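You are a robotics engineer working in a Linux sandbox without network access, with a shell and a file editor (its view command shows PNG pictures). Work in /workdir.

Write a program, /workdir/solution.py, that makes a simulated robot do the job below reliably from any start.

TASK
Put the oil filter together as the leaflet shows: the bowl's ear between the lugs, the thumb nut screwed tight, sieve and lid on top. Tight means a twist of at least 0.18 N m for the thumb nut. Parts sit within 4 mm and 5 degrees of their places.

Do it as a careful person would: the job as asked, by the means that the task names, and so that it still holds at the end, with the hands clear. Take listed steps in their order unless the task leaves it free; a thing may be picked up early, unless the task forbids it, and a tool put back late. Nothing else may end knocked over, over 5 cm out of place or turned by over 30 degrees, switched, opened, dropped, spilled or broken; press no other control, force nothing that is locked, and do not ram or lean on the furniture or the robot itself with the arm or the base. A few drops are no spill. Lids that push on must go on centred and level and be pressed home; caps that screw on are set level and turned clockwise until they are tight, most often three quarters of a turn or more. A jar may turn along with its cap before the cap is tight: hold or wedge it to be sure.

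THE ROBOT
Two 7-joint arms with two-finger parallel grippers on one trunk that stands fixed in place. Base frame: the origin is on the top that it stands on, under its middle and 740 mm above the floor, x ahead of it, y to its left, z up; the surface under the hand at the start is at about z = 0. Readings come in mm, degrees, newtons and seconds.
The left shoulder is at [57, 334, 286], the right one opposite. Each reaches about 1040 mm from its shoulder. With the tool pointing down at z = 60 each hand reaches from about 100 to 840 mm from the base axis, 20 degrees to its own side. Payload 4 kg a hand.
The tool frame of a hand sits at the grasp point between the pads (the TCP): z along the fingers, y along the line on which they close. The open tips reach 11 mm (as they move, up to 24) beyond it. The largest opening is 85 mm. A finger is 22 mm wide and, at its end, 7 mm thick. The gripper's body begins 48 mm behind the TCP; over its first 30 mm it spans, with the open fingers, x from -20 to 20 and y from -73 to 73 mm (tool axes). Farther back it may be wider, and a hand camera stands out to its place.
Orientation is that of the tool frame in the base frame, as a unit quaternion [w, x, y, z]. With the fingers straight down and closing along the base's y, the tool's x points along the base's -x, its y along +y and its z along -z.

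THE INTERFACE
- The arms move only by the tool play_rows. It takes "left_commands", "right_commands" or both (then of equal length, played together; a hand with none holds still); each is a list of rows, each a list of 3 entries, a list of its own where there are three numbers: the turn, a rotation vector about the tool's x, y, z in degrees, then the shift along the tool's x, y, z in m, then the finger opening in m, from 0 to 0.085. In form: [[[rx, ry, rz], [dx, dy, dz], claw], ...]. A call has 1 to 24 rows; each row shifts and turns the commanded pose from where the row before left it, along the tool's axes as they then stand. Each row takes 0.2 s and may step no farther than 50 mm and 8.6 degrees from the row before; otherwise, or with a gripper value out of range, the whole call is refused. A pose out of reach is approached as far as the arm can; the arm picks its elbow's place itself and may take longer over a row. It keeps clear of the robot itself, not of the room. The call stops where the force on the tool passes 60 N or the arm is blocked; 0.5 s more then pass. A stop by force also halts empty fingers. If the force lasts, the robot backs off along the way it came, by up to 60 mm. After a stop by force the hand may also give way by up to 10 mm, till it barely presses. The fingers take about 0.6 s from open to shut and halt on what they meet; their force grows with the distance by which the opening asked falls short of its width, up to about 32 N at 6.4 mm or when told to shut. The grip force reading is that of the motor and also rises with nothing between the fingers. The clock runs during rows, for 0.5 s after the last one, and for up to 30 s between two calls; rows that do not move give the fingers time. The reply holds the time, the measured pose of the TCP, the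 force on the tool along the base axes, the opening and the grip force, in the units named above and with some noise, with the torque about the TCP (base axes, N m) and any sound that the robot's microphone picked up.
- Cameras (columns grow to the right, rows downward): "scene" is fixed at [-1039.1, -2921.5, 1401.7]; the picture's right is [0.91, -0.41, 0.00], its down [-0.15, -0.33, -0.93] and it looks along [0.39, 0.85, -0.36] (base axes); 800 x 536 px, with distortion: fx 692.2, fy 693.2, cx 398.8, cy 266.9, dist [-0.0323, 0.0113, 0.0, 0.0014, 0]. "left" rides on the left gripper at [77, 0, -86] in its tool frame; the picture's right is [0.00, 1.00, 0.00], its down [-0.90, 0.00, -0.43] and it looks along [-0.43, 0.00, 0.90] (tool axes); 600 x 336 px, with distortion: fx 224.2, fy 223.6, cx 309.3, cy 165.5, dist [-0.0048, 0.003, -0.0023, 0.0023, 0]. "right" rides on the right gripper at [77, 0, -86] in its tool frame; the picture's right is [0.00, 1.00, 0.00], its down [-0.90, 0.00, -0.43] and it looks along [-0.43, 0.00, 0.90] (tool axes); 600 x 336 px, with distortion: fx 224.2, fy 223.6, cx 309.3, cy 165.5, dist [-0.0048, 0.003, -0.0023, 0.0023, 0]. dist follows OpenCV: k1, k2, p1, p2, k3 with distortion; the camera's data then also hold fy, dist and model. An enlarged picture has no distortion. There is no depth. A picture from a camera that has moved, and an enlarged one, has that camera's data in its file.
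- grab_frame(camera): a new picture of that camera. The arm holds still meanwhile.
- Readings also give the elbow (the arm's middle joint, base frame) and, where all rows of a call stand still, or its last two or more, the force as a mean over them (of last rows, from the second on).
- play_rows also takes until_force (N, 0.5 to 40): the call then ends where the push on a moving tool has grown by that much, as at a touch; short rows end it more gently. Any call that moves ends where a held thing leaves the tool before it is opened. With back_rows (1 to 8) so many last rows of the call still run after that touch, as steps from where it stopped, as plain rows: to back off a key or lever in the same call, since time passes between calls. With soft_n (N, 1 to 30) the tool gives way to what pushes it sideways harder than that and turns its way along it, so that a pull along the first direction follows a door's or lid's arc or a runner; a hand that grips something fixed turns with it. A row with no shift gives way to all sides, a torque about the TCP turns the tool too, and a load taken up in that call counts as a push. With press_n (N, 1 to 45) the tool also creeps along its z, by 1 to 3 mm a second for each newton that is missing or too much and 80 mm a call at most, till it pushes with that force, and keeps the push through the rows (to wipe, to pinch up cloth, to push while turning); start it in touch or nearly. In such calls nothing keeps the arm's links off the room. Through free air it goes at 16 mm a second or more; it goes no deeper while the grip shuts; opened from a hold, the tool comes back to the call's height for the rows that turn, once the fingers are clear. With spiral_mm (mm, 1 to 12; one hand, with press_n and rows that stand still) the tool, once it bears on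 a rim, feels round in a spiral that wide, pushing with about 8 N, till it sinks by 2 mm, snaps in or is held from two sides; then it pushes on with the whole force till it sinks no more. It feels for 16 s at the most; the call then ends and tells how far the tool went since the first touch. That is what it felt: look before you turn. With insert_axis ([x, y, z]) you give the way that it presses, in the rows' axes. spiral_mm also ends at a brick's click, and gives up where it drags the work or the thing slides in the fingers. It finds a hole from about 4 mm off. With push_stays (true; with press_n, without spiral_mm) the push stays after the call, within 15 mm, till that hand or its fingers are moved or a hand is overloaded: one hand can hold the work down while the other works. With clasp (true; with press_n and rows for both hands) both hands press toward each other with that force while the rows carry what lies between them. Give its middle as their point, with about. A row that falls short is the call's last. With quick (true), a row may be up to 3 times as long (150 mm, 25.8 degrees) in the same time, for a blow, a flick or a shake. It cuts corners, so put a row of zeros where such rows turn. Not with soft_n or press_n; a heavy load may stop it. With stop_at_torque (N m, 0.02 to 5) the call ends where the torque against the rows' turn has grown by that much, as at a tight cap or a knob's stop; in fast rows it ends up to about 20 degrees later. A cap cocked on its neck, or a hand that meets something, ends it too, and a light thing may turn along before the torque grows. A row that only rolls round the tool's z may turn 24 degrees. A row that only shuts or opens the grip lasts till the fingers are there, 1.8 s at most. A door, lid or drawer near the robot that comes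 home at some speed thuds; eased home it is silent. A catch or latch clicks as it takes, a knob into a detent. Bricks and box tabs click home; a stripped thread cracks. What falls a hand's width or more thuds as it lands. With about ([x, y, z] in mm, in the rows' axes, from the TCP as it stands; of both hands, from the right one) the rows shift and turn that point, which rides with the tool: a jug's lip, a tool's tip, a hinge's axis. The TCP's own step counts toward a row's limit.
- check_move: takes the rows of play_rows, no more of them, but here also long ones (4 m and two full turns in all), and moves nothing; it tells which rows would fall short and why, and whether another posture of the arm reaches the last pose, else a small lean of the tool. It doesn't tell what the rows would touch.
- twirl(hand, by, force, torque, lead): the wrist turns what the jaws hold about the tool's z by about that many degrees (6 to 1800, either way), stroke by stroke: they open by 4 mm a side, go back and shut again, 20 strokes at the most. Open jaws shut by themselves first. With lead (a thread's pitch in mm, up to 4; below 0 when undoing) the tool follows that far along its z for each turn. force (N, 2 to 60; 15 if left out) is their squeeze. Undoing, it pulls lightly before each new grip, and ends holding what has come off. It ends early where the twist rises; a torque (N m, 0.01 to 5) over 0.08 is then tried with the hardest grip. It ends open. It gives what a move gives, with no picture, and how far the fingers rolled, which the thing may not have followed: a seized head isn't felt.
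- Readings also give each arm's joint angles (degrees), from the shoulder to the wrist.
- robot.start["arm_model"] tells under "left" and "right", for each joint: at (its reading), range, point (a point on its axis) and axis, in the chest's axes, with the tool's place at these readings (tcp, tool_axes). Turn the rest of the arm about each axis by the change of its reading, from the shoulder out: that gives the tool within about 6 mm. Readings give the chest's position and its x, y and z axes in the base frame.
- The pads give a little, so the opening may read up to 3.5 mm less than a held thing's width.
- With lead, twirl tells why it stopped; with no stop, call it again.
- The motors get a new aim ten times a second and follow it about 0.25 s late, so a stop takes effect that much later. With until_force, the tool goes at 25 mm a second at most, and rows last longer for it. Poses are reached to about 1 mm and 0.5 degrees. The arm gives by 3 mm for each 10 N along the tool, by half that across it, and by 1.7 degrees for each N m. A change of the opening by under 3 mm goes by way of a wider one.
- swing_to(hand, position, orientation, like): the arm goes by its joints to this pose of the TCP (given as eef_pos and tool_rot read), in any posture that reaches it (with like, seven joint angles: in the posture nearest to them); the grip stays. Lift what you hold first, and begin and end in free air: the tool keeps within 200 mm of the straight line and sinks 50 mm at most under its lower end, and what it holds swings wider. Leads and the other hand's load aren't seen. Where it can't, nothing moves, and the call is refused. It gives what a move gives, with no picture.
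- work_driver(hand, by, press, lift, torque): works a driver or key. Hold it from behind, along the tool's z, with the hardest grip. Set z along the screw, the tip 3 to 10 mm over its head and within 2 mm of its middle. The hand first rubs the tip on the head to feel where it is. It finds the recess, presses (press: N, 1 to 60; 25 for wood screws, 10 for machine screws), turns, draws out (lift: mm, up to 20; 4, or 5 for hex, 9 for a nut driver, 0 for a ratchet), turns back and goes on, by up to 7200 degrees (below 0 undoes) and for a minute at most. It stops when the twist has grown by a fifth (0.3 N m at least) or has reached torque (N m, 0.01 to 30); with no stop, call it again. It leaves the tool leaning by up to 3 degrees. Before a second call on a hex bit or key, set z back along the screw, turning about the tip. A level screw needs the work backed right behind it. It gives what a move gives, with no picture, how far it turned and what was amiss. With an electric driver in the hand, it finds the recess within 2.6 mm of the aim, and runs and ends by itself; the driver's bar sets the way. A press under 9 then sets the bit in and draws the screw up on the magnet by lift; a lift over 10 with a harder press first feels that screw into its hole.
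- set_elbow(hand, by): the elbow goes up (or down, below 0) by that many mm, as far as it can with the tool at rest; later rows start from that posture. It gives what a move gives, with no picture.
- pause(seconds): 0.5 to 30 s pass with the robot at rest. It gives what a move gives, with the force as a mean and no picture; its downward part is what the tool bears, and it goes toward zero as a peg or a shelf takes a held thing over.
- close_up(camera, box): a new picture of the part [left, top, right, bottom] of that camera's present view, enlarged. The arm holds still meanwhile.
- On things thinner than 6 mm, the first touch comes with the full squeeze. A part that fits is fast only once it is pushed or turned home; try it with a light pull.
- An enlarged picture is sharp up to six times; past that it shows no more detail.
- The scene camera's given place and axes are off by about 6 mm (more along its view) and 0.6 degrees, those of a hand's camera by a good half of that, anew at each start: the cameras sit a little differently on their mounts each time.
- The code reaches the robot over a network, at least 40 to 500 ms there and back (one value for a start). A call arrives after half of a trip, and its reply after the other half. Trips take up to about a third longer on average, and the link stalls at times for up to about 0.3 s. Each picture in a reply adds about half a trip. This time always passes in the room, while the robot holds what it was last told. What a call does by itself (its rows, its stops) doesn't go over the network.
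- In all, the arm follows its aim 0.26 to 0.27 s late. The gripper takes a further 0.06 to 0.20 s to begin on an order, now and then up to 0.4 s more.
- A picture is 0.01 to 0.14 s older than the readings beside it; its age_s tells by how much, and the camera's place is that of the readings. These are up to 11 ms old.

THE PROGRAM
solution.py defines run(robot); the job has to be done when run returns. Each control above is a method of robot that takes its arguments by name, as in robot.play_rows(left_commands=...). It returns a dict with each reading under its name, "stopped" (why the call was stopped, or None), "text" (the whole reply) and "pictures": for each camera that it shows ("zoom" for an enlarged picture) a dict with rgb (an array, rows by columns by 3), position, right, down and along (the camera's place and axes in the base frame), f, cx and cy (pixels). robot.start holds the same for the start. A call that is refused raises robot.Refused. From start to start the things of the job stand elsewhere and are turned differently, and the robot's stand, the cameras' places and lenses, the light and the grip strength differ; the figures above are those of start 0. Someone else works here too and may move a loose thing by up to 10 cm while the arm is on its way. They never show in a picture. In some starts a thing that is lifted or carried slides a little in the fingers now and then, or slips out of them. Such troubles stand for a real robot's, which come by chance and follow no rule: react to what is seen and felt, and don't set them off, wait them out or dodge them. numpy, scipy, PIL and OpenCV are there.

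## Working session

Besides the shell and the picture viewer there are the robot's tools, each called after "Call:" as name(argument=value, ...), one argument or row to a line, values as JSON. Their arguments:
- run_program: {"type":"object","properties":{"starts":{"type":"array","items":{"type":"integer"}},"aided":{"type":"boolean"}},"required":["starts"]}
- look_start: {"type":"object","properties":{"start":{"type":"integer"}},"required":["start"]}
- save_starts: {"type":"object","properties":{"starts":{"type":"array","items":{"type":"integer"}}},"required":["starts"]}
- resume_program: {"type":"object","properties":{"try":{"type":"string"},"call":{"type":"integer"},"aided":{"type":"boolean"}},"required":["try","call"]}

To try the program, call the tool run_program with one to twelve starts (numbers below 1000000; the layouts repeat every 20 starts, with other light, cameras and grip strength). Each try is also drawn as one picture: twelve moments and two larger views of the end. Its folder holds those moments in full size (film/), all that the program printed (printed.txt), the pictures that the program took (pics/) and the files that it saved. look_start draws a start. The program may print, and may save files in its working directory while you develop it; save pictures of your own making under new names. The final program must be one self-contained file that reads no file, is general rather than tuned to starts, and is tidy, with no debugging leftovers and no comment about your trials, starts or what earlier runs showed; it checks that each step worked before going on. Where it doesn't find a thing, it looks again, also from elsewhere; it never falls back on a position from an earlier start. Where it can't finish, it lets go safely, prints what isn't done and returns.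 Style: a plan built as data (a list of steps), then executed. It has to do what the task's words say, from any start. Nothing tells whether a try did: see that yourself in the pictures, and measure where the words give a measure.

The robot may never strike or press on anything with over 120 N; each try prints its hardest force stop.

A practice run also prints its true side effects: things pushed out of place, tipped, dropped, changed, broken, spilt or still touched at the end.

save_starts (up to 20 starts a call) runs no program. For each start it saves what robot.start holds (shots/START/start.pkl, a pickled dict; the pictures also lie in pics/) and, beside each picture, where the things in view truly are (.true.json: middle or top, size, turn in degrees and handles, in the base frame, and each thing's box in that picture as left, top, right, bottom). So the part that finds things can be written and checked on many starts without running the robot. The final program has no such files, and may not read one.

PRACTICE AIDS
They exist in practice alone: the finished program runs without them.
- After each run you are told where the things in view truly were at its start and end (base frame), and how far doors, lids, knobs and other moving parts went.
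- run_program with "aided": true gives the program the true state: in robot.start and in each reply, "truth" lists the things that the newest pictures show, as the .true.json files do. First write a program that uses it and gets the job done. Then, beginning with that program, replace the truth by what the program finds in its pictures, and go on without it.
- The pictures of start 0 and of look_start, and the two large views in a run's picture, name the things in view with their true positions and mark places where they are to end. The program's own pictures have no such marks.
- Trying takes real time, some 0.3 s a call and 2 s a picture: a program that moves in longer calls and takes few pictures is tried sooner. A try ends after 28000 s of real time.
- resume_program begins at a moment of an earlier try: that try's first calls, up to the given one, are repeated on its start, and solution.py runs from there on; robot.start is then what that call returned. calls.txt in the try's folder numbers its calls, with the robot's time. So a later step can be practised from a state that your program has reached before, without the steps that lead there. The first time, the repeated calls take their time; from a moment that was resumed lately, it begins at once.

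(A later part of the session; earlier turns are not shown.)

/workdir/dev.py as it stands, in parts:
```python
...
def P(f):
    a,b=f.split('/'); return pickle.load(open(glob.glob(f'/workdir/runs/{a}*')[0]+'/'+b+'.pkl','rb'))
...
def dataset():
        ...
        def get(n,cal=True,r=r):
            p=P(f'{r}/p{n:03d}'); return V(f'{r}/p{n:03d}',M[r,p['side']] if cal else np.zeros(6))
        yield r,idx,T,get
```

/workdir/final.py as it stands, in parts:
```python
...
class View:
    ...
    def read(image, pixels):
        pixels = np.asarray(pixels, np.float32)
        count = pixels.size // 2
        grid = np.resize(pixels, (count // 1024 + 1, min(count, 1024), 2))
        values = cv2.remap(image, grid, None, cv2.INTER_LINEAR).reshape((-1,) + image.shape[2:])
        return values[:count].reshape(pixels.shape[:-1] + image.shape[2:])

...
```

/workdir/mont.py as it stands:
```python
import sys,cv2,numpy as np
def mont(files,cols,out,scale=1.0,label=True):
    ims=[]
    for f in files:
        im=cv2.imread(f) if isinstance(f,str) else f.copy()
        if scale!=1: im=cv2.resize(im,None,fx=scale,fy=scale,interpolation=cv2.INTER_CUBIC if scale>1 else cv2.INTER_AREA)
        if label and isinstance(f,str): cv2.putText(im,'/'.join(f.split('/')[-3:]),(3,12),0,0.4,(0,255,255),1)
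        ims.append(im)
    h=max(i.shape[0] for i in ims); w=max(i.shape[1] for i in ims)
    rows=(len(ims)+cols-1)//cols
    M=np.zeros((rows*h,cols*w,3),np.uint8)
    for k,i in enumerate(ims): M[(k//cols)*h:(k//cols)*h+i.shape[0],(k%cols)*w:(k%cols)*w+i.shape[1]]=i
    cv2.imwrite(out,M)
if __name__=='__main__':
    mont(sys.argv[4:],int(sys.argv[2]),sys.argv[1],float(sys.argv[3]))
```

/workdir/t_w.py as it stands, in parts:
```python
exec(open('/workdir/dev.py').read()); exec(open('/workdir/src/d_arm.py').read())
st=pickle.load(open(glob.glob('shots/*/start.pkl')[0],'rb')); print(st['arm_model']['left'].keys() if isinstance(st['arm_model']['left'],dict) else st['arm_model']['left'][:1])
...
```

Call:
run_program(
  starts=[175,176,177,178,179,180,181,182,183,184,185,186],
  aided=true,
)

```text
start 175: the program ran to its end; ended at 342 s after 172 calls; force stops 0; side effects: oilpot lid was dropped, not set down; picture: runs/029_start175/film.png
truly, at the start (base frame, mm): oil pot middle [339.0, 228.0, 56.0], turned 23.0 degrees; strainer bowl middle [290.0, 515.0, 49.0], turned 30.0 degrees; felt disc middle [187.0, -221.0, 4.0], turned 124.0 degrees; charcoal cartridge middle [213.0, 41.0, 19.0], turned 19.0 degrees; pressure plate middle [367.0, -241.0, 7.0], turned 85.0 degrees; crumb sieve middle [444.0, 502.0, 21.0], turned -92.0 degrees; oil pot lid middle [345.0, 24.0, 27.0], turned -90.0 degrees; thumb nut middle [497.0, -111.0, 17.0], turned -90.0 degrees; oil filter leaflet middle [630.0, 234.0, 133.0], turned -90.0 degrees; beige prep board middle [365.0, -31.0, 7.0], turned -90.0 degrees; grey prep board middle [356.0, 505.0, 4.0], turned -92.0 degrees
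truly, at the end (base frame, mm): oil pot middle [339.0, 228.0, 56.0], turned 23.0 degrees; strainer bowl middle [342.0, 228.0, 85.0], turned 24.0 degrees; felt disc middle [187.0, -221.0, 4.0], turned 124.0 degrees; charcoal cartridge middle [213.0, 41.0, 19.0], turned 19.0 degrees; pressure plate middle [367.0, -241.0, 7.0], turned 85.0 degrees; crumb sieve middle [330.0, 222.0, 127.0], turned -142.0 degrees; oil pot lid middle [330.0, 223.0, 152.0], turned -38.0 degrees; thumb nut middle [497.0, -111.0, 17.0], turned -90.0 degrees; oil filter leaflet middle [630.0, 234.0, 133.0], turned -90.0 degrees; grey prep board middle [356.0, 505.0, 4.0], turned -92.0 degrees; beige prep board middle [365.0, -31.0, 7.0], turned -90.0 degrees
[264] DROP oil pot lid row 4/8 at [281.  95. 163.] off pile 136 call 124
[264] put the lid on: dropped on purpose
[295] DROP oil pot lid row 7/9 at [280.  98. 162.] off pile 134 call 142
[295] put the lid on: dropped on purpose
[342] RECOVERED oil pot lid

start 176: the program ran to its end; ended at 263 s after 120 calls; force stops 0; side effects: none; picture: runs/029_start176/film.png
truly, at the start (base frame, mm): oil pot middle [373.0, 241.0, 56.0], turned -175.0 degrees; strainer bowl middle [275.0, 517.0, 49.0], turned 22.0 degrees; felt disc middle [377.0, -176.0, 9.0], turned -106.0 degrees; charcoal cartridge middle [168.0, 216.0, 11.0], turned -2.0 degrees; pressure plate middle [113.0, 2.0, 7.0], turned -165.0 degrees; crumb sieve middle [426.0, 483.0, 21.0], turned -100.0 degrees; oil pot lid middle [345.0, 24.0, 27.0], turned -90.0 degrees; thumb nut middle [497.0, -111.0, 17.0], turned -90.0 degrees; beige prep board middle [365.0, -31.0, 7.0], turned -90.0 degrees; oil filter leaflet middle [630.0, 234.0, 133.0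], turned -90.0 degrees; grey prep board middle [340.0, 498.0, 4.0], turned -100.0 degrees
truly, at the end (base frame, mm): oil pot middle [373.0, 241.0, 56.0], turned -175.0 degrees; strainer bowl middle [371.0, 240.0, 85.0], turned -175.0 degrees; felt disc middle [377.0, -176.0, 9.0], turned -106.0 degrees; charcoal cartridge middle [168.0, 216.0, 11.0], turned -2.0 degrees; pressure plate middle [113.0, 2.0, 7.0], turned -165.0 degrees; crumb sieve middle [426.0, 483.0, 21.0], turned -100.0 degrees; oil pot lid middle [345.0, 24.0, 27.0], turned -90.0 degrees; thumb nut middle [497.0, -111.0, 17.0], turned -90.0 degrees; oil filter leaflet middle [630.0, 234.0, 133.0], turned -90.0 degrees; grey prep board middle [340.0, 498.0, 4.0], turned -100.0 degrees; beige prep board middle [365.0, -31.0, 7.0], turned -90.0 degrees
[169] DROP strainer bowl row 7/24 at [262. 512.  60.] off pile 296 call 70
[169] set the bowl in the pot, its ear between the lugs: dropped on purpose
[206] DROP strainer bowl row 9/24 at [262. 513.  60.] off pile 298 call 89
[206] set the bowl in the pot, its ear between the lugs: dropped on purpose
[263] RECOVERED strainer bowl

start 177: the program ran to its end; ended at 912 s after 378 calls; force stops 0; side effects: none; picture: runs/029_start177/film.png
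truly, at the start (base frame, mm): oil pot middle [364.0, 254.0, 56.0], turned -160.0 degrees; strainer bowl middle [274.0, 500.0, 49.0], turned 36.0 degrees; felt disc middle [214.0, -207.0, 4.0], turned 107.0 degrees; charcoal cartridge middle [459.0, 83.0, 19.0], turned 43.0 degrees; pressure plate middle [597.0, -96.0, 7.0], turned -157.0 degrees; crumb sieve middle [429.0, 505.0, 21.0], turned -86.0 degrees; oil pot lid middle [333.0, 11.0, 27.0], turned -91.0 degrees; thumb nut middle [479.0, -47.0, 17.0], turned -144.0 degrees; oil filter leaflet middle [630.0, 234.0, 133.0], turned -90.0 degrees; beige prep board middle [352.0, -44.0, 7.0], turned -91.0 degrees; grey prep board middle [341.0, 498.0, 4.0], turned -86.0 degrees
truly, at the end (base frame, mm): oil pot middle [364.0, 254.0, 56.0], turned -160.0 degrees; strainer bowl middle [362.0, 253.0, 85.0], turned -160.0 degrees; felt disc middle [214.0, -207.0, 4.0], turned 107.0 degrees; charcoal cartridge middle [459.0, 83.0, 19.0], turned 43.0 degrees; pressure plate middle [597.0, -96.0, 7.0], turned -157.0 degrees; crumb sieve middle [375.0, 256.0, 127.0], turned -127.0 degrees; oil pot lid middle [247.0, 209.0, 61.0], turned -62.0 degrees; thumb nut middle [479.0, -47.0, 17.0], turned -144.0 degrees; grey prep board middle [341.0, 498.0, 4.0], turned -86.0 degrees
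[268] DROP oil pot lid row 4/9 at [351. 123. 169.] off pile 135 call 122
[268] put the lid on: dropped on purpose
[298] DROP oil pot lid row 12/13 at [248. 208. 162.] off pile 136 call 140
[298] put the lid on: dropped on purpose
[316] put the lid on: no hand can get at the oil pot lid as it lies
[602] put the lid on: can't find the oil pot lid
[908] put the lid on: can't find the oil pot lid
[912] Not done: put the lid on; take the hands clear

start 178: the program ran to its end; ended at 343 s after 168 calls; force stops 0; side effects: oilpot lid was dropped, not set down; picture: runs/029_start178/film.png
truly, at the start (base frame, mm): oil pot middle [353.0, 133.0, 56.0], turned -172.0 degrees; strainer bowl middle [277.0, 373.0, 49.0], turned -6.0 degrees; felt disc middle [116.0, -110.0, 4.0], turned 78.0 degrees; pressure plate middle [566.0, -183.0, 7.0], turned -20.0 degrees; crumb sieve middle [443.0, 381.0, 21.0], turned -92.0 degrees; oil pot lid middle [334.0, -62.0, 27.0], turned -169.0 degrees; thumb nut middle [497.0, -211.0, 17.0], turned -90.0 degrees; oil filter leaflet middle [630.0, 134.0, 133.0], turned -90.0 degrees; beige prep board middle [365.0, -131.0, 7.0], turned -90.0 degrees; grey prep board middle [355.0, 384.0, 4.0], turned -92.0 degrees
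truly, at the end (base frame, mm): oil pot middle [353.0, 133.0, 56.0], turned -172.0 degrees; strainer bowl middle [350.0, 133.0, 85.0], turned -171.0 degrees; felt disc middle [116.0, -110.0, 4.0], turned 78.0 degrees; charcoal cartridge middle [201.0, -194.0, 18.0], turned -155.0 degrees; pressure plate middle [566.0, -183.0, 7.0], turned -20.0 degrees; crumb sieve middle [364.0, 135.0, 127.0], turned -126.0 degrees; oil pot lid middle [363.0, 135.0, 152.0], turned -121.0 degrees; thumb nut middle [497.0, -211.0, 17.0], turned -90.0 degrees; oil filter leaflet middle [630.0, 134.0, 133.0], turned -90.0 degrees; grey prep board middle [355.0, 384.0, 4.0], turned -92.0 degrees
[269] DROP oil pot lid row 6/8 at [285.  24. 165.] off pile 136 call 120
[269] put the lid on: dropped on purpose
[297] DROP oil pot lid row 5/11 at [257.  63. 166.] off pile 129 call 138
[297] put the lid on: dropped on purpose
[343] RECOVERED oil pot lid

start 179: the program ran to its end; ended at 311 s after 140 calls; force stops 0; side effects: none; picture: runs/029_start179/film.png
truly, at the start (base frame, mm): oil pot middle [164.0, 141.0, 56.0], turned 164.0 degrees; strainer bowl middle [294.0, 377.0, 49.0], turned 30.0 degrees; felt disc middle [74.0, -204.0, 4.0], turned 6.0 degrees; charcoal cartridge middle [431.0, -269.0, 17.0], turned -126.0 degrees; pressure plate middle [457.0, -27.0, 15.0], turned -70.0 degrees; crumb sieve middle [449.0, 364.0, 21.0], turned -92.0 degrees; oil pot lid middle [345.0, -76.0, 27.0], turned -90.0 degrees; thumb nut middle [497.0, -211.0, 17.0], turned -90.0 degrees; beige prep board middle [365.0, -131.0, 7.0], turned -90.0 degrees; oil filter leaflet middle [630.0, 134.0, 133.0], turned -90.0 degrees; grey prep board middle [361.0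, 368.0, 4.0], turned -92.0 degrees
truly, at the end (base frame, mm): oil pot middle [164.0, 141.0, 56.0], turned 164.0 degrees; strainer bowl middle [161.0, 141.0, 85.0], turned 164.0 degrees; felt disc middle [74.0, -204.0, 4.0], turned 6.0 degrees; charcoal cartridge middle [431.0, -269.0, 17.0], turned -126.0 degrees; pressure plate middle [457.0, -27.0, 15.0], turned -70.0 degrees; crumb sieve middle [449.0, 364.0, 21.0], turned -92.0 degrees; oil pot lid middle [345.0, -76.0, 27.0], turned -90.0 degrees; thumb nut middle [497.0, -211.0, 17.0], turned -90.0 degrees; grey prep board middle [361.0, 368.0, 4.0], turned -92.0 degrees; beige prep board middle [365.0, -131.0, 7.0], turned -90.0 degrees
[182] DROP strainer bowl row 23/24 at [275. 143. 135.] off pile 99 call 75
[182] set the bowl in the pot, its ear between the lugs: dropped on purpose
[253] DROP strainer bowl row 8/24 at [374.  71.  60.] off pile 209 call 109
[253] set the bowl in the pot, its ear between the lugs: dropped on purpose
[311] RECOVERED strainer bowl

start 180: the program ran to its end; ended at 519 s after 262 calls; force stops 0; side effects: oilpot lid was dropped, not set down; picture: runs/029_start180/film.png
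truly, at the start (base frame, mm): oil pot middle [373.0, 264.0, 56.0], turned 169.0 degrees; strainer bowl middle [288.0, 480.0, 49.0], turned 31.0 degrees; felt disc middle [244.0, -224.0, 4.0], turned -48.0 degrees; charcoal cartridge middle [154.0, 59.0, 11.0], turned -141.0 degrees; pressure plate middle [467.0, 36.0, 15.0], turned 74.0 degrees; crumb sieve middle [442.0, 470.0, 21.0], turned -91.0 degrees; oil pot lid middle [345.0, 24.0, 27.0], turned -90.0 degrees; thumb nut middle [508.0, -118.0, 17.0], turned -70.0 degrees; oil filter leaflet middle [630.0, 234.0, 133.0], turned -90.0 degrees; beige prep board middle [365.0, -31.0, 7.0], turned -90.0 degrees; grey prep board middle [354.0, 471.0, 4.0], turned -91.0 degrees
truly, at the end (base frame, mm): oil pot middle [374.0, 262.0, 56.0], turned 166.0 degrees; strainer bowl middle [372.0, 263.0, 85.0], turned 166.0 degrees; felt disc middle [244.0, -224.0, 4.0], turned -48.0 degrees; charcoal cartridge middle [154.0, 59.0, 11.0], turned -141.0 degrees; pressure plate middle [467.0, 36.0, 15.0], turned 74.0 degrees; crumb sieve middle [384.0, 259.0, 127.0], turned -137.0 degrees; oil pot lid middle [384.0, 259.0, 152.0], turned -25.0 degrees; thumb nut middle [508.0, -118.0, 17.0], turned -70.0 degrees; oil filter leaflet middle [630.0, 234.0, 133.0], turned -90.0 degrees; grey prep board middle [354.0, 471.0, 4.0], turned -91.0 degrees
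[218] set the sieve on the bowl: the fingers met something beside the crumb sieve
[246] set the sieve on the bowl: the crumb sieve has left the fingers
[312] set the sieve on the bowl: the crumb sieve isn't in its place
[381] DROP oil pot lid row 9/10 at [363. 123. 161.] off pile 136 call 179
[381] put the lid on: dropped on purpose
[407] DROP oil pot lid row 4/12 at [301. 180. 167.] off pile 114 call 197
[407] put the lid on: dropped on purpose
[476] put the lid on: the oil pot lid has left the fingers
[519] RECOVERED oil pot lid

start 181: the program ran to its end; ended at 429 s after 201 calls; force stops 0; side effects: none; picture: runs/029_start181/film.png
truly, at the start (base frame, mm): oil pot middle [374.0, 230.0, 56.0], turned 2.0 degrees; strainer bowl middle [279.0, 484.0, 49.0], turned 42.0 degrees; felt disc middle [188.0, -111.0, 9.0], turned -123.0 degrees; charcoal cartridge middle [434.0, -233.0, 11.0], turned -123.0 degrees; pressure plate middle [312.0, -219.0, 7.0], turned 85.0 degrees; crumb sieve middle [432.0, 504.0, 21.0], turned -80.0 degrees; oil pot lid middle [345.0, 24.0, 27.0], turned -90.0 degrees; thumb nut middle [514.0, -34.0, 17.0], turned -116.0 degrees; oil filter leaflet middle [630.0, 234.0, 133.0], turned -90.0 degrees; beige prep board middle [365.0, -31.0, 7.0], turned -90.0 degrees; grey prep board middle [345.0, 489.0, 4.0], turned -80.0 degrees
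truly, at the end (base frame, mm): oil pot middle [374.0, 230.0, 56.0], turned 2.0 degrees; strainer bowl middle [376.0, 231.0, 85.0], turned 2.0 degrees; felt disc middle [188.0, -111.0, 9.0], turned -123.0 degrees; charcoal cartridge middle [434.0, -233.0, 11.0], turned -123.0 degrees; pressure plate middle [312.0, -219.0, 7.0], turned 85.0 degrees; crumb sieve middle [363.0, 231.0, 127.0], turned -121.0 degrees; oil pot lid middle [363.0, 230.0, 152.0], turned -30.0 degrees; thumb nut middle [514.0, -34.0, 17.0], turned -116.0 degrees; oil filter leaflet middle [630.0, 234.0, 133.0], turned -90.0 degrees; grey prep board middle [345.0, 489.0, 4.0], turned -80.0 degrees; beige prep board middle [365.0, -31.0, 7.0], turned -90.0 degrees
[223] set the sieve on the bowl: the fingers missed the crumb sieve
[259] set the sieve on the bowl: the crumb sieve has left the fingers
[341] DROP oil pot lid row 4/9 at [332.  99. 165.] off pile 135 call 153
[341] put the lid on: dropped on purpose
[375] DROP oil pot lid row 6/9 at [332.  99. 162.] off pile 135 call 171
[375] put the lid on: dropped on purpose
[428] RECOVERED oil pot lid

start 182: the program ran to its end; ended at 271 s after 129 calls; force stops 0; side effects: none; picture: runs/029_start182/film.png
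truly, at the start (base frame, mm): oil pot middle [252.0, 265.0, 56.0], turned -169.0 degrees; strainer bowl middle [272.0, 525.0, 49.0], turned 26.0 degrees; felt disc middle [193.0, 8.0, 10.0], turned 47.0 degrees; pressure plate middle [602.0, -122.0, 7.0], turned -154.0 degrees; crumb sieve middle [425.0, 501.0, 21.0], turned -96.0 degrees; oil pot lid middle [345.0, 24.0, 27.0], turned -90.0 degrees; thumb nut middle [501.0, -22.0, 17.0], turned 152.0 degrees; beige prep board middle [365.0, -31.0, 7.0], turned -90.0 degrees; oil filter leaflet middle [630.0, 234.0, 133.0], turned -90.0 degrees; grey prep board middle [337.0, 510.0, 4.0], turned -96.0 degrees
truly, at the end (base frame, mm): oil pot middle [252.0, 265.0, 56.0], turned -169.0 degrees; strainer bowl middle [251.0, 265.0, 85.0], turned -169.0 degrees; felt disc middle [193.0, 8.0, 10.0], turned 47.0 degrees; charcoal cartridge middle [256.0, -150.0, 19.0], turned 116.0 degrees; pressure plate middle [602.0, -122.0, 7.0], turned -154.0 degrees; crumb sieve middle [425.0, 501.0, 21.0], turned -96.0 degrees; oil pot lid middle [345.0, 24.0, 27.0], turned -90.0 degrees; thumb nut middle [501.0, -22.0, 17.0], turned 152.0 degrees; grey prep board middle [337.0, 510.0, 4.0], turned -96.0 degrees; oil filter leaflet middle [630.0, 234.0, 133.0], turned -90.0 degrees
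[172] DROP strainer bowl row 10/24 at [260. 528.  66.] off pile 262 call 77
[172] set the bowl in the pot, its ear between the lugs: dropped on purpose
[210] DROP strainer bowl row 4/24 at [273. 541.  64.] off pile 275 call 97
[210] set the bowl in the pot, its ear between the lugs: dropped on purpose
[271] RECOVERED strainer bowl

start 183: the program ran to its end; ended at 1247 s after 464 calls; force stops 0; side effects: none; picture: runs/029_start183/film.png
truly, at the start (base frame, mm): oil pot middle [401.0, 134.0, 56.0], turned -132.0 degrees; strainer bowl middle [253.0, 415.0, 49.0], turned 96.0 degrees; felt disc middle [233.0, -236.0, 12.0], turned -49.0 degrees; charcoal cartridge middle [478.0, -312.0, 11.0], turned -134.0 degrees; pressure plate middle [446.0, -179.0, 15.0], turned -177.0 degrees; crumb sieve middle [430.0, 398.0, 21.0], turned -94.0 degrees; oil pot lid middle [345.0, -76.0, 27.0], turned -90.0 degrees; thumb nut middle [516.0, -156.0, 17.0], turned 162.0 degrees; oil filter leaflet middle [633.0, 147.0, 133.0], turned -90.0 degrees; beige prep board middle [365.0, -131.0, 7.0], turned -90.0 degrees; grey prep board middle [343.0, 405.0, 4.0], turned -94.0 degrees
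truly, at the end (base frame, mm): oil pot middle [408.0, 129.0, 56.0], turned -141.0 degrees; strainer bowl middle [405.0, 128.0, 85.0], turned -141.0 degrees; felt disc middle [233.0, -236.0, 12.0], turned -49.0 degrees; charcoal cartridge middle [478.0, -312.0, 11.0], turned -134.0 degrees; pressure plate middle [446.0, -179.0, 15.0], turned -177.0 degrees; crumb sieve middle [485.0, 88.0, 62.0], turned -127.0 degrees; oil pot lid middle [345.0, -76.0, 27.0], turned -90.0 degrees; thumb nut middle [516.0, -156.0, 17.0], turned 162.0 degrees; grey prep board middle [343.0, 405.0, 4.0], turned -94.0 degrees
[258] DROP crumb sieve row 7/10 at [496. 245. 149.] off pile 135 call 100
[258] set the sieve on the bowl: dropped on purpose
[295] DROP crumb sieve row 10/12 at [526.  83. 149.] off pile 133 call 119
[295] set the sieve on the bowl: dropped on purpose
[319] set the sieve on the bowl: no hand can get at the crumb sieve as it lies
[786] set the sieve on the bowl: can't find the crumb sieve
[1241] set the sieve on the bowl: can't find the crumb sieve
[1247] Not done: set the sieve on the bowl; put the lid on; take the hands clear

start 184: the program ran to its end; ended at 312 s after 151 calls; force stops 0; side effects: oilpot sieve was dropped, not set down; picture: runs/029_start184/film.png
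truly, at the start (base frame, mm): oil pot middle [332.0, 263.0, 56.0], turned -173.0 degrees; strainer bowl middle [289.0, 539.0, 49.0], turned 26.0 degrees; felt disc middle [228.0, 97.0, 12.0], turned -88.0 degrees; charcoal cartridge middle [270.0, -246.0, 11.0], turned 84.0 degrees; pressure plate middle [485.0, -185.0, 11.0], turned 24.0 degrees; crumb sieve middle [442.0, 515.0, 21.0], turned -96.0 degrees; oil pot lid middle [345.0, 24.0, 27.0], turned -90.0 degrees; thumb nut middle [490.0, -51.0, 17.0], turned 33.0 degrees; beige prep board middle [365.0, -31.0, 7.0], turned -90.0 degrees; oil filter leaflet middle [630.0, 234.0, 133.0], turned -90.0 degrees; grey prep board middle [354.0, 524.0, 4.0], turned -96.0 degrees
truly, at the end (base frame, mm): oil pot middle [332.0, 263.0, 56.0], turned -173.0 degrees; strainer bowl middle [330.0, 262.0, 85.0], turned -174.0 degrees; felt disc middle [228.0, 97.0, 12.0], turned -88.0 degrees; charcoal cartridge middle [270.0, -246.0, 11.0], turned 84.0 degrees; pressure plate middle [485.0, -185.0, 11.0], turned 24.0 degrees; crumb sieve middle [344.0, 264.0, 127.0], turned -147.0 degrees; oil pot lid middle [345.0, 24.0, 27.0], turned -90.0 degrees; thumb nut middle [490.0, -51.0, 17.0], turned 33.0 degrees; oil filter leaflet middle [630.0, 234.0, 133.0], turned -90.0 degrees; beige prep board middle [365.0, -31.0, 7.0], turned -90.0 degrees; grey prep board middle [354.0, 524.0, 4.0], turned -96.0 degrees
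[224] DROP crumb sieve row 7/10 at [398. 388. 148.] off pile 136 call 100
[224] set the sieve on the bowl: dropped on purpose
[255] DROP crumb sieve row 6/14 at [282. 361. 152.] off pile 115 call 119
[255] set the sieve on the bowl: dropped on purpose
[312] RECOVERED crumb sieve

start 185: the program ran to its end; ended at 395 s after 129 calls; force stops 0; side effects: none; picture: runs/029_start185/film.png
truly, at the start (base frame, mm): oil pot middle [345.0, 184.0, 56.0], turned -103.0 degrees; strainer bowl middle [225.0, 430.0, 49.0], turned 34.0 degrees; felt disc middle [418.0, -49.0, 12.0], turned 2.0 degrees; charcoal cartridge middle [551.0, -95.0, 11.0], turned 1.0 degrees; pressure plate middle [377.0, -270.0, 7.0], turned -178.0 degrees; crumb sieve middle [379.0, 427.0, 21.0], turned -88.0 degrees; oil pot lid middle [295.0, -26.0, 27.0], turned -90.0 degrees; thumb nut middle [447.0, -161.0, 17.0], turned -90.0 degrees; beige prep board middle [315.0, -81.0, 7.0], turned -90.0 degrees; oil filter leaflet middle [580.0, 184.0, 133.0], turned -90.0 degrees
truly, at the end (base frame, mm): oil pot middle [345.0, 184.0, 56.0], turned -103.0 degrees; strainer bowl middle [294.0, 304.0, 63.0], turned -68.0 degrees; felt disc middle [418.0, -49.0, 12.0], turned 2.0 degrees; charcoal cartridge middle [551.0, -95.0, 11.0], turned 1.0 degrees; pressure plate middle [377.0, -270.0, 7.0], turned -178.0 degrees; crumb sieve middle [379.0, 427.0, 21.0], turned -88.0 degrees; oil pot lid middle [295.0, -26.0, 27.0], turned -90.0 degrees; thumb nut middle [447.0, -161.0, 17.0], turned -90.0 degrees; grey prep board middle [291.0, 425.0, 4.0], turned -88.0 degrees
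[167] DROP strainer bowl row 18/24 at [331. 295. 132.] off pile 102 call 71
[167] set the bowl in the pot, its ear between the lugs: dropped on purpose
[225] set the bowl in the pot, its ear between the lugs: the right hand was held up: it fell short
[279] set the bowl in the pot, its ear between the lugs: the right hand was held up: it fell short
[328] set the bowl in the pot, its ear between the lugs: the right hand was held up: it fell short
[384] set the bowl in the pot, its ear between the lugs: the right hand was held up: it fell short
[395] Not done: set the bowl in the pot, its ear between the lugs; set the sieve on the bowl; put the lid on; take the hands clear

start 186: the program ran to its end; ended at 331 s after 161 calls; force stops 0; side effects: none; picture: runs/029_start186/film.png
truly, at the start (base frame, mm): oil pot middle [256.0, 260.0, 56.0], turned 178.0 degrees; strainer bowl middle [278.0, 533.0, 49.0], turned 28.0 degrees; felt disc middle [469.0, -231.0, 4.0], turned 46.0 degrees; charcoal cartridge middle [124.0, 1.0, 11.0], turned -18.0 degrees; pressure plate middle [371.0, -171.0, 12.0], turned -140.0 degrees; crumb sieve middle [431.0, 515.0, 21.0], turned -94.0 degrees; oil pot lid middle [326.0, 22.0, 27.0], turned -62.0 degrees; thumb nut middle [501.0, -48.0, 17.0], turned 26.0 degrees; beige prep board middle [365.0, -31.0, 7.0], turned -90.0 degrees; oil filter leaflet middle [630.0, 234.0, 133.0], turned -90.0 degrees
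truly, at the end (base frame, mm): oil pot middle [256.0, 260.0, 56.0], turned 178.0 degrees; strainer bowl middle [253.0, 259.0, 85.0], turned 178.0 degrees; felt disc middle [469.0, -231.0, 4.0], turned 46.0 degrees; charcoal cartridge middle [124.0, 1.0, 11.0], turned -18.0 degrees; pressure plate middle [371.0, -171.0, 12.0], turned -140.0 degrees; crumb sieve middle [431.0, 515.0, 21.0], turned -94.0 degrees; oil pot lid middle [326.0, 22.0, 27.0], turned -62.0 degrees; thumb nut middle [501.0, -48.0, 17.0], turned 26.0 degrees; grey prep board middle [344.0, 522.0, 4.0], turned -94.0 degrees; oil filter leaflet middle [630.0, 234.0, 133.0], turned -90.0 degrees
[181] DROP strainer bowl row 4/24 at [267. 528.  60.] off pile 270 call 79
[181] set the bowl in the pot, its ear between the lugs: dropped on purpose
[218] DROP strainer bowl row 12/24 at [282. 487.  64.] off pile 230 call 98
[218] set the bowl in the pot, its ear between the lugs: dropped on purpose
[239] set the bowl in the pot, its ear between the lugs: the fingers met something beside the strainer bowl
[331] RECOVERED strainer bowl
```

```bash
cd /workdir; for s in 177 183 185; do echo == $s; grep -n "anyfit\|>>>\|^set_upright" runs/029_start$s/log.txt | head -12 | cut -c1-160; done; for s in 177 183 185; do grep -n -B12 -m1 "anyfit" runs/029_start$s/log.txt | grep close_up | tr -d '\n'; echo; done
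```

```text
== 177
284:>>> DROP oil pot lid row 4/9 at [351. 123. 169.] off pile 135 call 122
285:>>> put the lid on: dropped on purpose
324:>>> DROP oil pot lid row 12/13 at [248. 208. 162.] off pile 136 call 140
325:>>> put the lid on: dropped on purpose
345:      anyfit oil pot lid 3 [247.6 208.9  60.3] tilt 78 true ([247.0, 209.0, 61.0], 78) 18s
346:set_upright oil pot lid
347:>>> put the lid on: no hand can get at the oil pot lid as it lies
396:      anyfit oil pot lid 3 None true ([247.0, 209.0, 61.0], 78) 23s
431:      anyfit oil pot lid 3 None true ([247.0, 209.0, 61.0], 78) 15s
523:>>> put the lid on: can't find the oil pot lid
575:      anyfit oil pot lid 3 None true ([247.0, 209.0, 61.0], 78) 16s
610:      anyfit oil pot lid 3 None true ([247.0, 209.0, 61.0], 78) 13s
== 183
230:>>> DROP crumb sieve row 7/10 at [496. 245. 149.] off pile 135 call 100
231:>>> set the sieve on the bowl: dropped on purpose
271:>>> DROP crumb sieve row 10/12 at [526.  83. 149.] off pile 133 call 119
272:>>> set the sieve on the bowl: dropped on purpose
292:      anyfit crumb sieve 3 [484.3  88.1  60.7] tilt 85 true ([485.0, 88.0, 62.0], 85) 40s
293:set_upright crumb sieve
294:>>> set the sieve on the bowl: no hand can get at the crumb sieve as it lies
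351:      anyfit crumb sieve 3 None true ([485.0, 88.0, 62.0], 85) 30s
499:      anyfit crumb sieve 2 None true ([485.0, 88.0, 62.0], 85) 12s
514:      anyfit crumb sieve 3 None true ([485.0, 88.0, 62.0], 85) 13s
569:>>> set the sieve on the bowl: can't find the crumb sieve
629:      anyfit crumb sieve 3 None true ([485.0, 88.0, 62.0], 85) 25s
== 185
154:>>> DROP strainer bowl row 18/24 at [331. 295. 132.] off pile 102 call 71
155:>>> set the bowl in the pot, its ear between the lugs: dropped on purpose
175:      anyfit strainer bowl 3 [290.4 314.5  55.8] tilt 58 true ([294.0, 304.0, 63.0], 58) 59s
176:set_upright strainer bowl
183:>>> set the bowl in the pot, its ear between the lugs: the right hand was held up: it fell short
202:      anyfit strainer bowl 3 [290.2 314.1  56.3] tilt 58 true ([294.0, 304.0, 63.0], 58) 46s
203:set_upright strainer bowl
208:>>> set the bowl in the pot, its ear between the lugs: the right hand was held up: it fell short
227:      anyfit strainer bowl 3 [290.2 313.8  56.1] tilt 58 true ([294.0, 304.0, 63.0], 58) 47s
228:set_upright strainer bowl
232:>>> set the bowl in the pot, its ear between the lugs: the right hand was held up: it fell short
252:      anyfit strainer bowl 3 [290.1 314.1  56.4] tilt 58 true ([294.0, 304.0, 63.0], 58) 27s
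338-  #147 l close_up341-  #149 l close_up344-  #151 l close_up
285-  #126 l close_up288-  #128 l close_up291-  #130 l close_up
168-  #78 l close_up171-  #80 l close_up174-  #82 l close_up
```

```bash
cd /workdir && python3 - <<'EOF'
exec(open('/workdir/dev.py').read())
ims=[]
for r,ns in (('029_start177',(147,149,151)),('029_start183',(126,128,130)),('029_start185',(78,80,82))):
    for n in ns:
        im=np.ascontiguousarray(P(f'{r}/p{n:03d}')['rgb'][...,::-1]); cv2.putText(im,f'{r}/{n}',(3,14),0,0.5,(0,255,255),1); ims.append(im)
mont(ims,3,'v/a.png',0.9)
EOF
sed -n 176,184p runs/029_start185/log.txt | cut -c1-330
```

```text
set_upright strainer bowl
  #83 l play 17  t=212.9 [231.4 599.5 382.2] roll 3 lean 0.3 w 85.1 F [ 0.7 -0.1 -0.5] T [-0.03 -0.02 -0.01] J [ 4 -2 61 94  2 87 -3] dE 9  
        miss [ 1.4 -0.5  2.2] [0.3 0.  0.1]
  #84 r play 1  t=214.2 [ 228.6 -600.8  378.9] roll -1 lean 0.1 w 31.7 F [-0.4 -0.1  0.3] T [ 0.01  0.02 -0.03] J [-12  -1  46  94   0  87  -1] dE 4  
  #85 r play 24  t=219.7 [ 298.5 -199.7  267. ] roll 36 lean 14.9 w 31.7 F [0.2 0.2 0.2] T [-0.03 -0.01  0.04] J [ 30 -13   0 127   1  51  35] dE 6  
  #86 r play 24  t=224.9 [241.6 285.  229.5] roll 81 lean 33.1 w 31.7 F [0.5 0.1 1. ] T [0.04 0.03 0.01] J [ 72  40 -27  77  55  62  38] dE 78  
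        text ['right hand out of reach, approached as far as the arm can: row 23 (row 23: the arm would meet the other arm; short by 27.0 mm and 4.0 degrees)', "right joints allow a turn about the tool's z of: [250.0, 0.0]"]
>>> set the bowl in the pot, its ear between the lugs: the right hand was held up: it fell short
let_go
```

View /workdir/v/a.png

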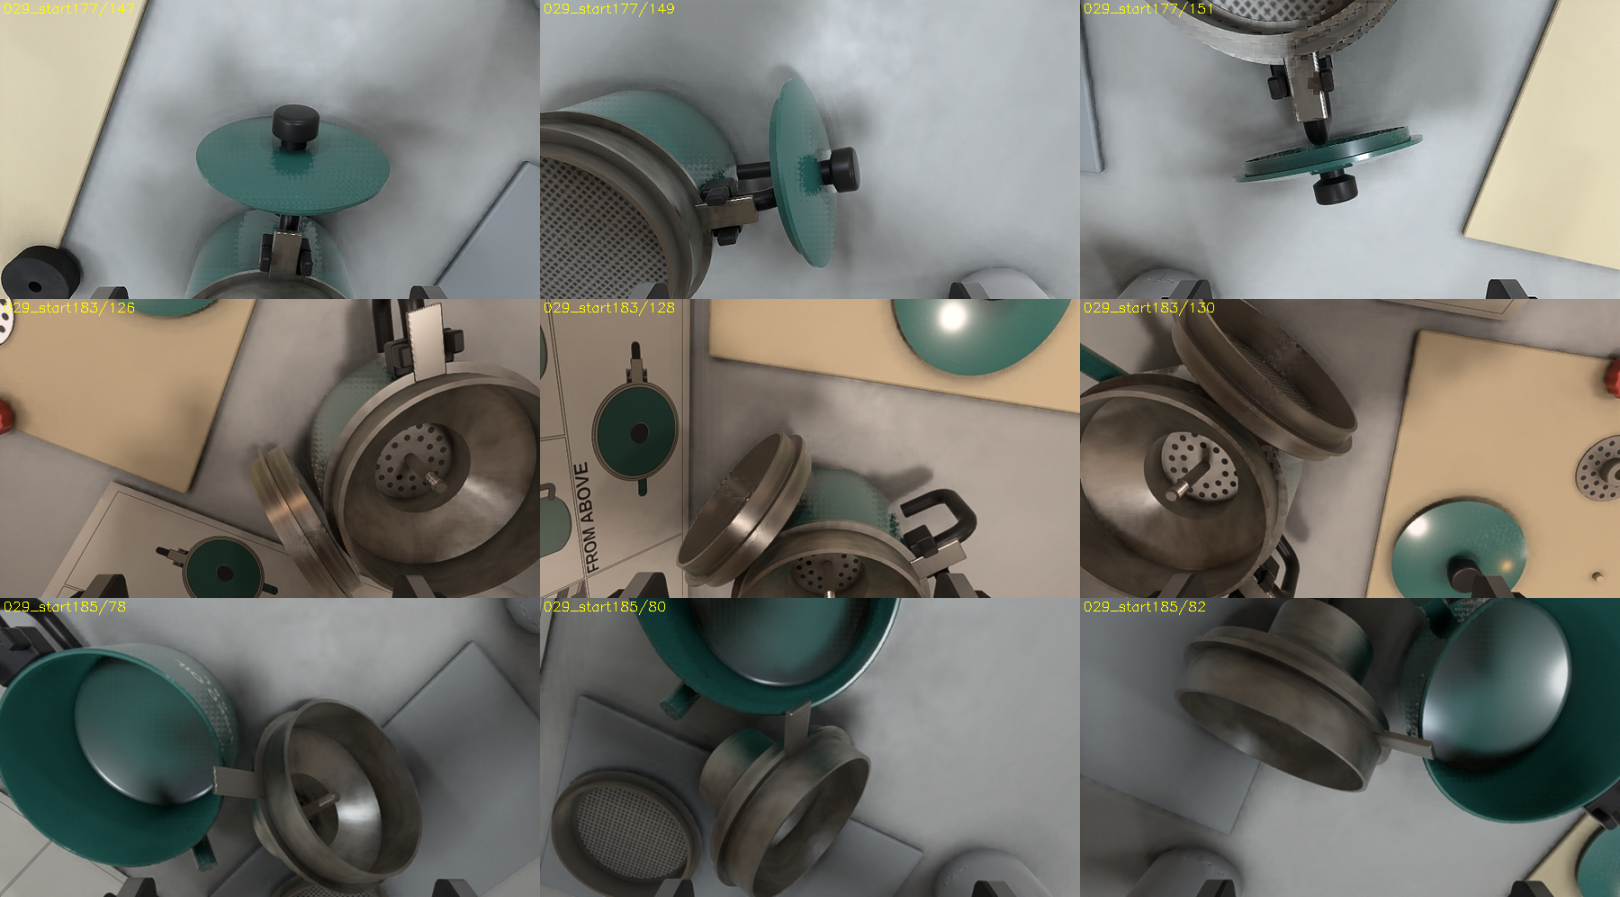

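```bash
cd /workdir && rm -rf src_bak4 && cp -r src src_bak4 && grep -n "grip_width\|grip_z\|grip_radius" src/*.py | cut -c1-170
```

```text
src/b_parts.py:68:    grip_width: float = 0.0   # what the fingers close on
src/b_parts.py:69:    grip_z: float = 0.0       # height of the fingertips over the underside
src/b_parts.py:70:    grip_radius: float = 0.0  # above 0: held by its wall, this far from the axis
src/b_parts.py:104:    horns=((72, 11, 58), (86, 11, 58)), grip_width=8, grip_z=38,
src/b_parts.py:109:    grip_width=56, grip_z=1.5, drums=((28.4, 0, 8),), bore=5.25, busy=(0, 0.19))
src/b_parts.py:113:    grip_width=54, grip_z=9, drums=((27.4, 0, 22),), bore=5.25, busy=(0, 0.05))
src/b_parts.py:118:    grip_width=20, grip_z=3.5, drums=((28.1, 0, 2), (9.8, 2, 13)), bore=4.75, busy=(0.14, 1))
src/b_parts.py:123:    grip_width=31, grip_z=4, drums=((15.3, 5.5, 18), (9, 0, 5.5)), bore=4.25, busy=(0, 0.12))
src/b_parts.py:127:    grip_width=3, grip_z=15.5, grip_radius=56.2, drums=((63.45, 12, 14.5), (57.5, 0, 26)), bore=54.8)
src/b_parts.py:130:    grip_width=27, grip_z=24, tubes=((SOLID, 60, 16), (SOLID, 14, 37)), drums=((60, 7, 9), (13.4, 28, 36), (53, 0, 7)))
src/c_view.py:373:    half = part.grip_width / 2
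src/c_view.py:375:    return edge_density(view, grasp.place(np.vstack([zone, -zone]) + (tip_reach(part.grip_width) + part.grip_z) * UP))
src/d_arm.py:138:        if self.load and self.width < 0.5 * self.load.grip_width:
src/f_job.py:237:        outline, best = hand_points(part.grip_width + RELEASE_SLACK), (0, np.inf)
src/f_job.py:250:        outline, ground = hand_points(part.grip_width + APPROACH_SLACK), part.ground(pose)
src/f_job.py:253:            for side in (-1, 1) if part.grip_radius else (0,):
src/f_job.py:254:                tips = (pose.place([0, 0, part.grip_z + 9 * abs(np.sin(np.radians(lean)))])
src/f_job.py:255:                        + side * part.grip_radius * axes[:, 1])
src/f_job.py:256:                grasp = Pose(tips - tip_reach(part.grip_width) * axes[:, 2], axes)
src/f_job.py:272:        outline, placing = hand_points(part.grip_width + APPROACH_SLACK), {}
src/f_job.py:281:                    cost += 40 * clutter(view, part, grasp) if view and part.grip_z < 8 else 0
src/f_job.py:319:            self.travel(grasp.raised(part.height - part.grip_z + 45))
src/f_job.py:347:        self.arm.grip(part.grip_width + APPROACH_SLACK)
src/f_job.py:348:        self.arm.move(grasp.raised(part.height - part.grip_z + 10))
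src/f_job.py:349:        self.take(part, grasp, part.grip_width)
src/f_job.py:364:        for side in [0] if part.small else [np.sign(arm.hold.at[1])] if part.grip_radius else [-1, 1]:
src/f_job.py:426:                self.over_seat(joint, spin, 0).place(hand_points(part.grip_width + RELEASE_SLACK)))
src/f_job.py:457:        arm.release(part.grip_width + RELEASE_SLACK)
src/f_job.py:506:        ways = [(self.grasps, part.grip_width, pose.axis)] * int(pose.tilt < 70)
src/f_job.py:517:        self.travel(grasp.shifted(approach * (part.radius + 15 if approach is UP else part.height - part.grip_z + 15)))
src/f_job.py:575:        arm.grip(NUT.grip_width + APPROACH_SLACK)
src/f_job.py:587:            if abs(arm.width - NUT.grip_width) > 3:
src/f_job.py:591:            arm.release(NUT.grip_width + APPROACH_SLACK)
src/y_drop.py:16:        k[key]=rows[:n]+[[a,b,(joint.part.grip_width+8)/1000] for a,b,c in rows[n:n+4]]
```

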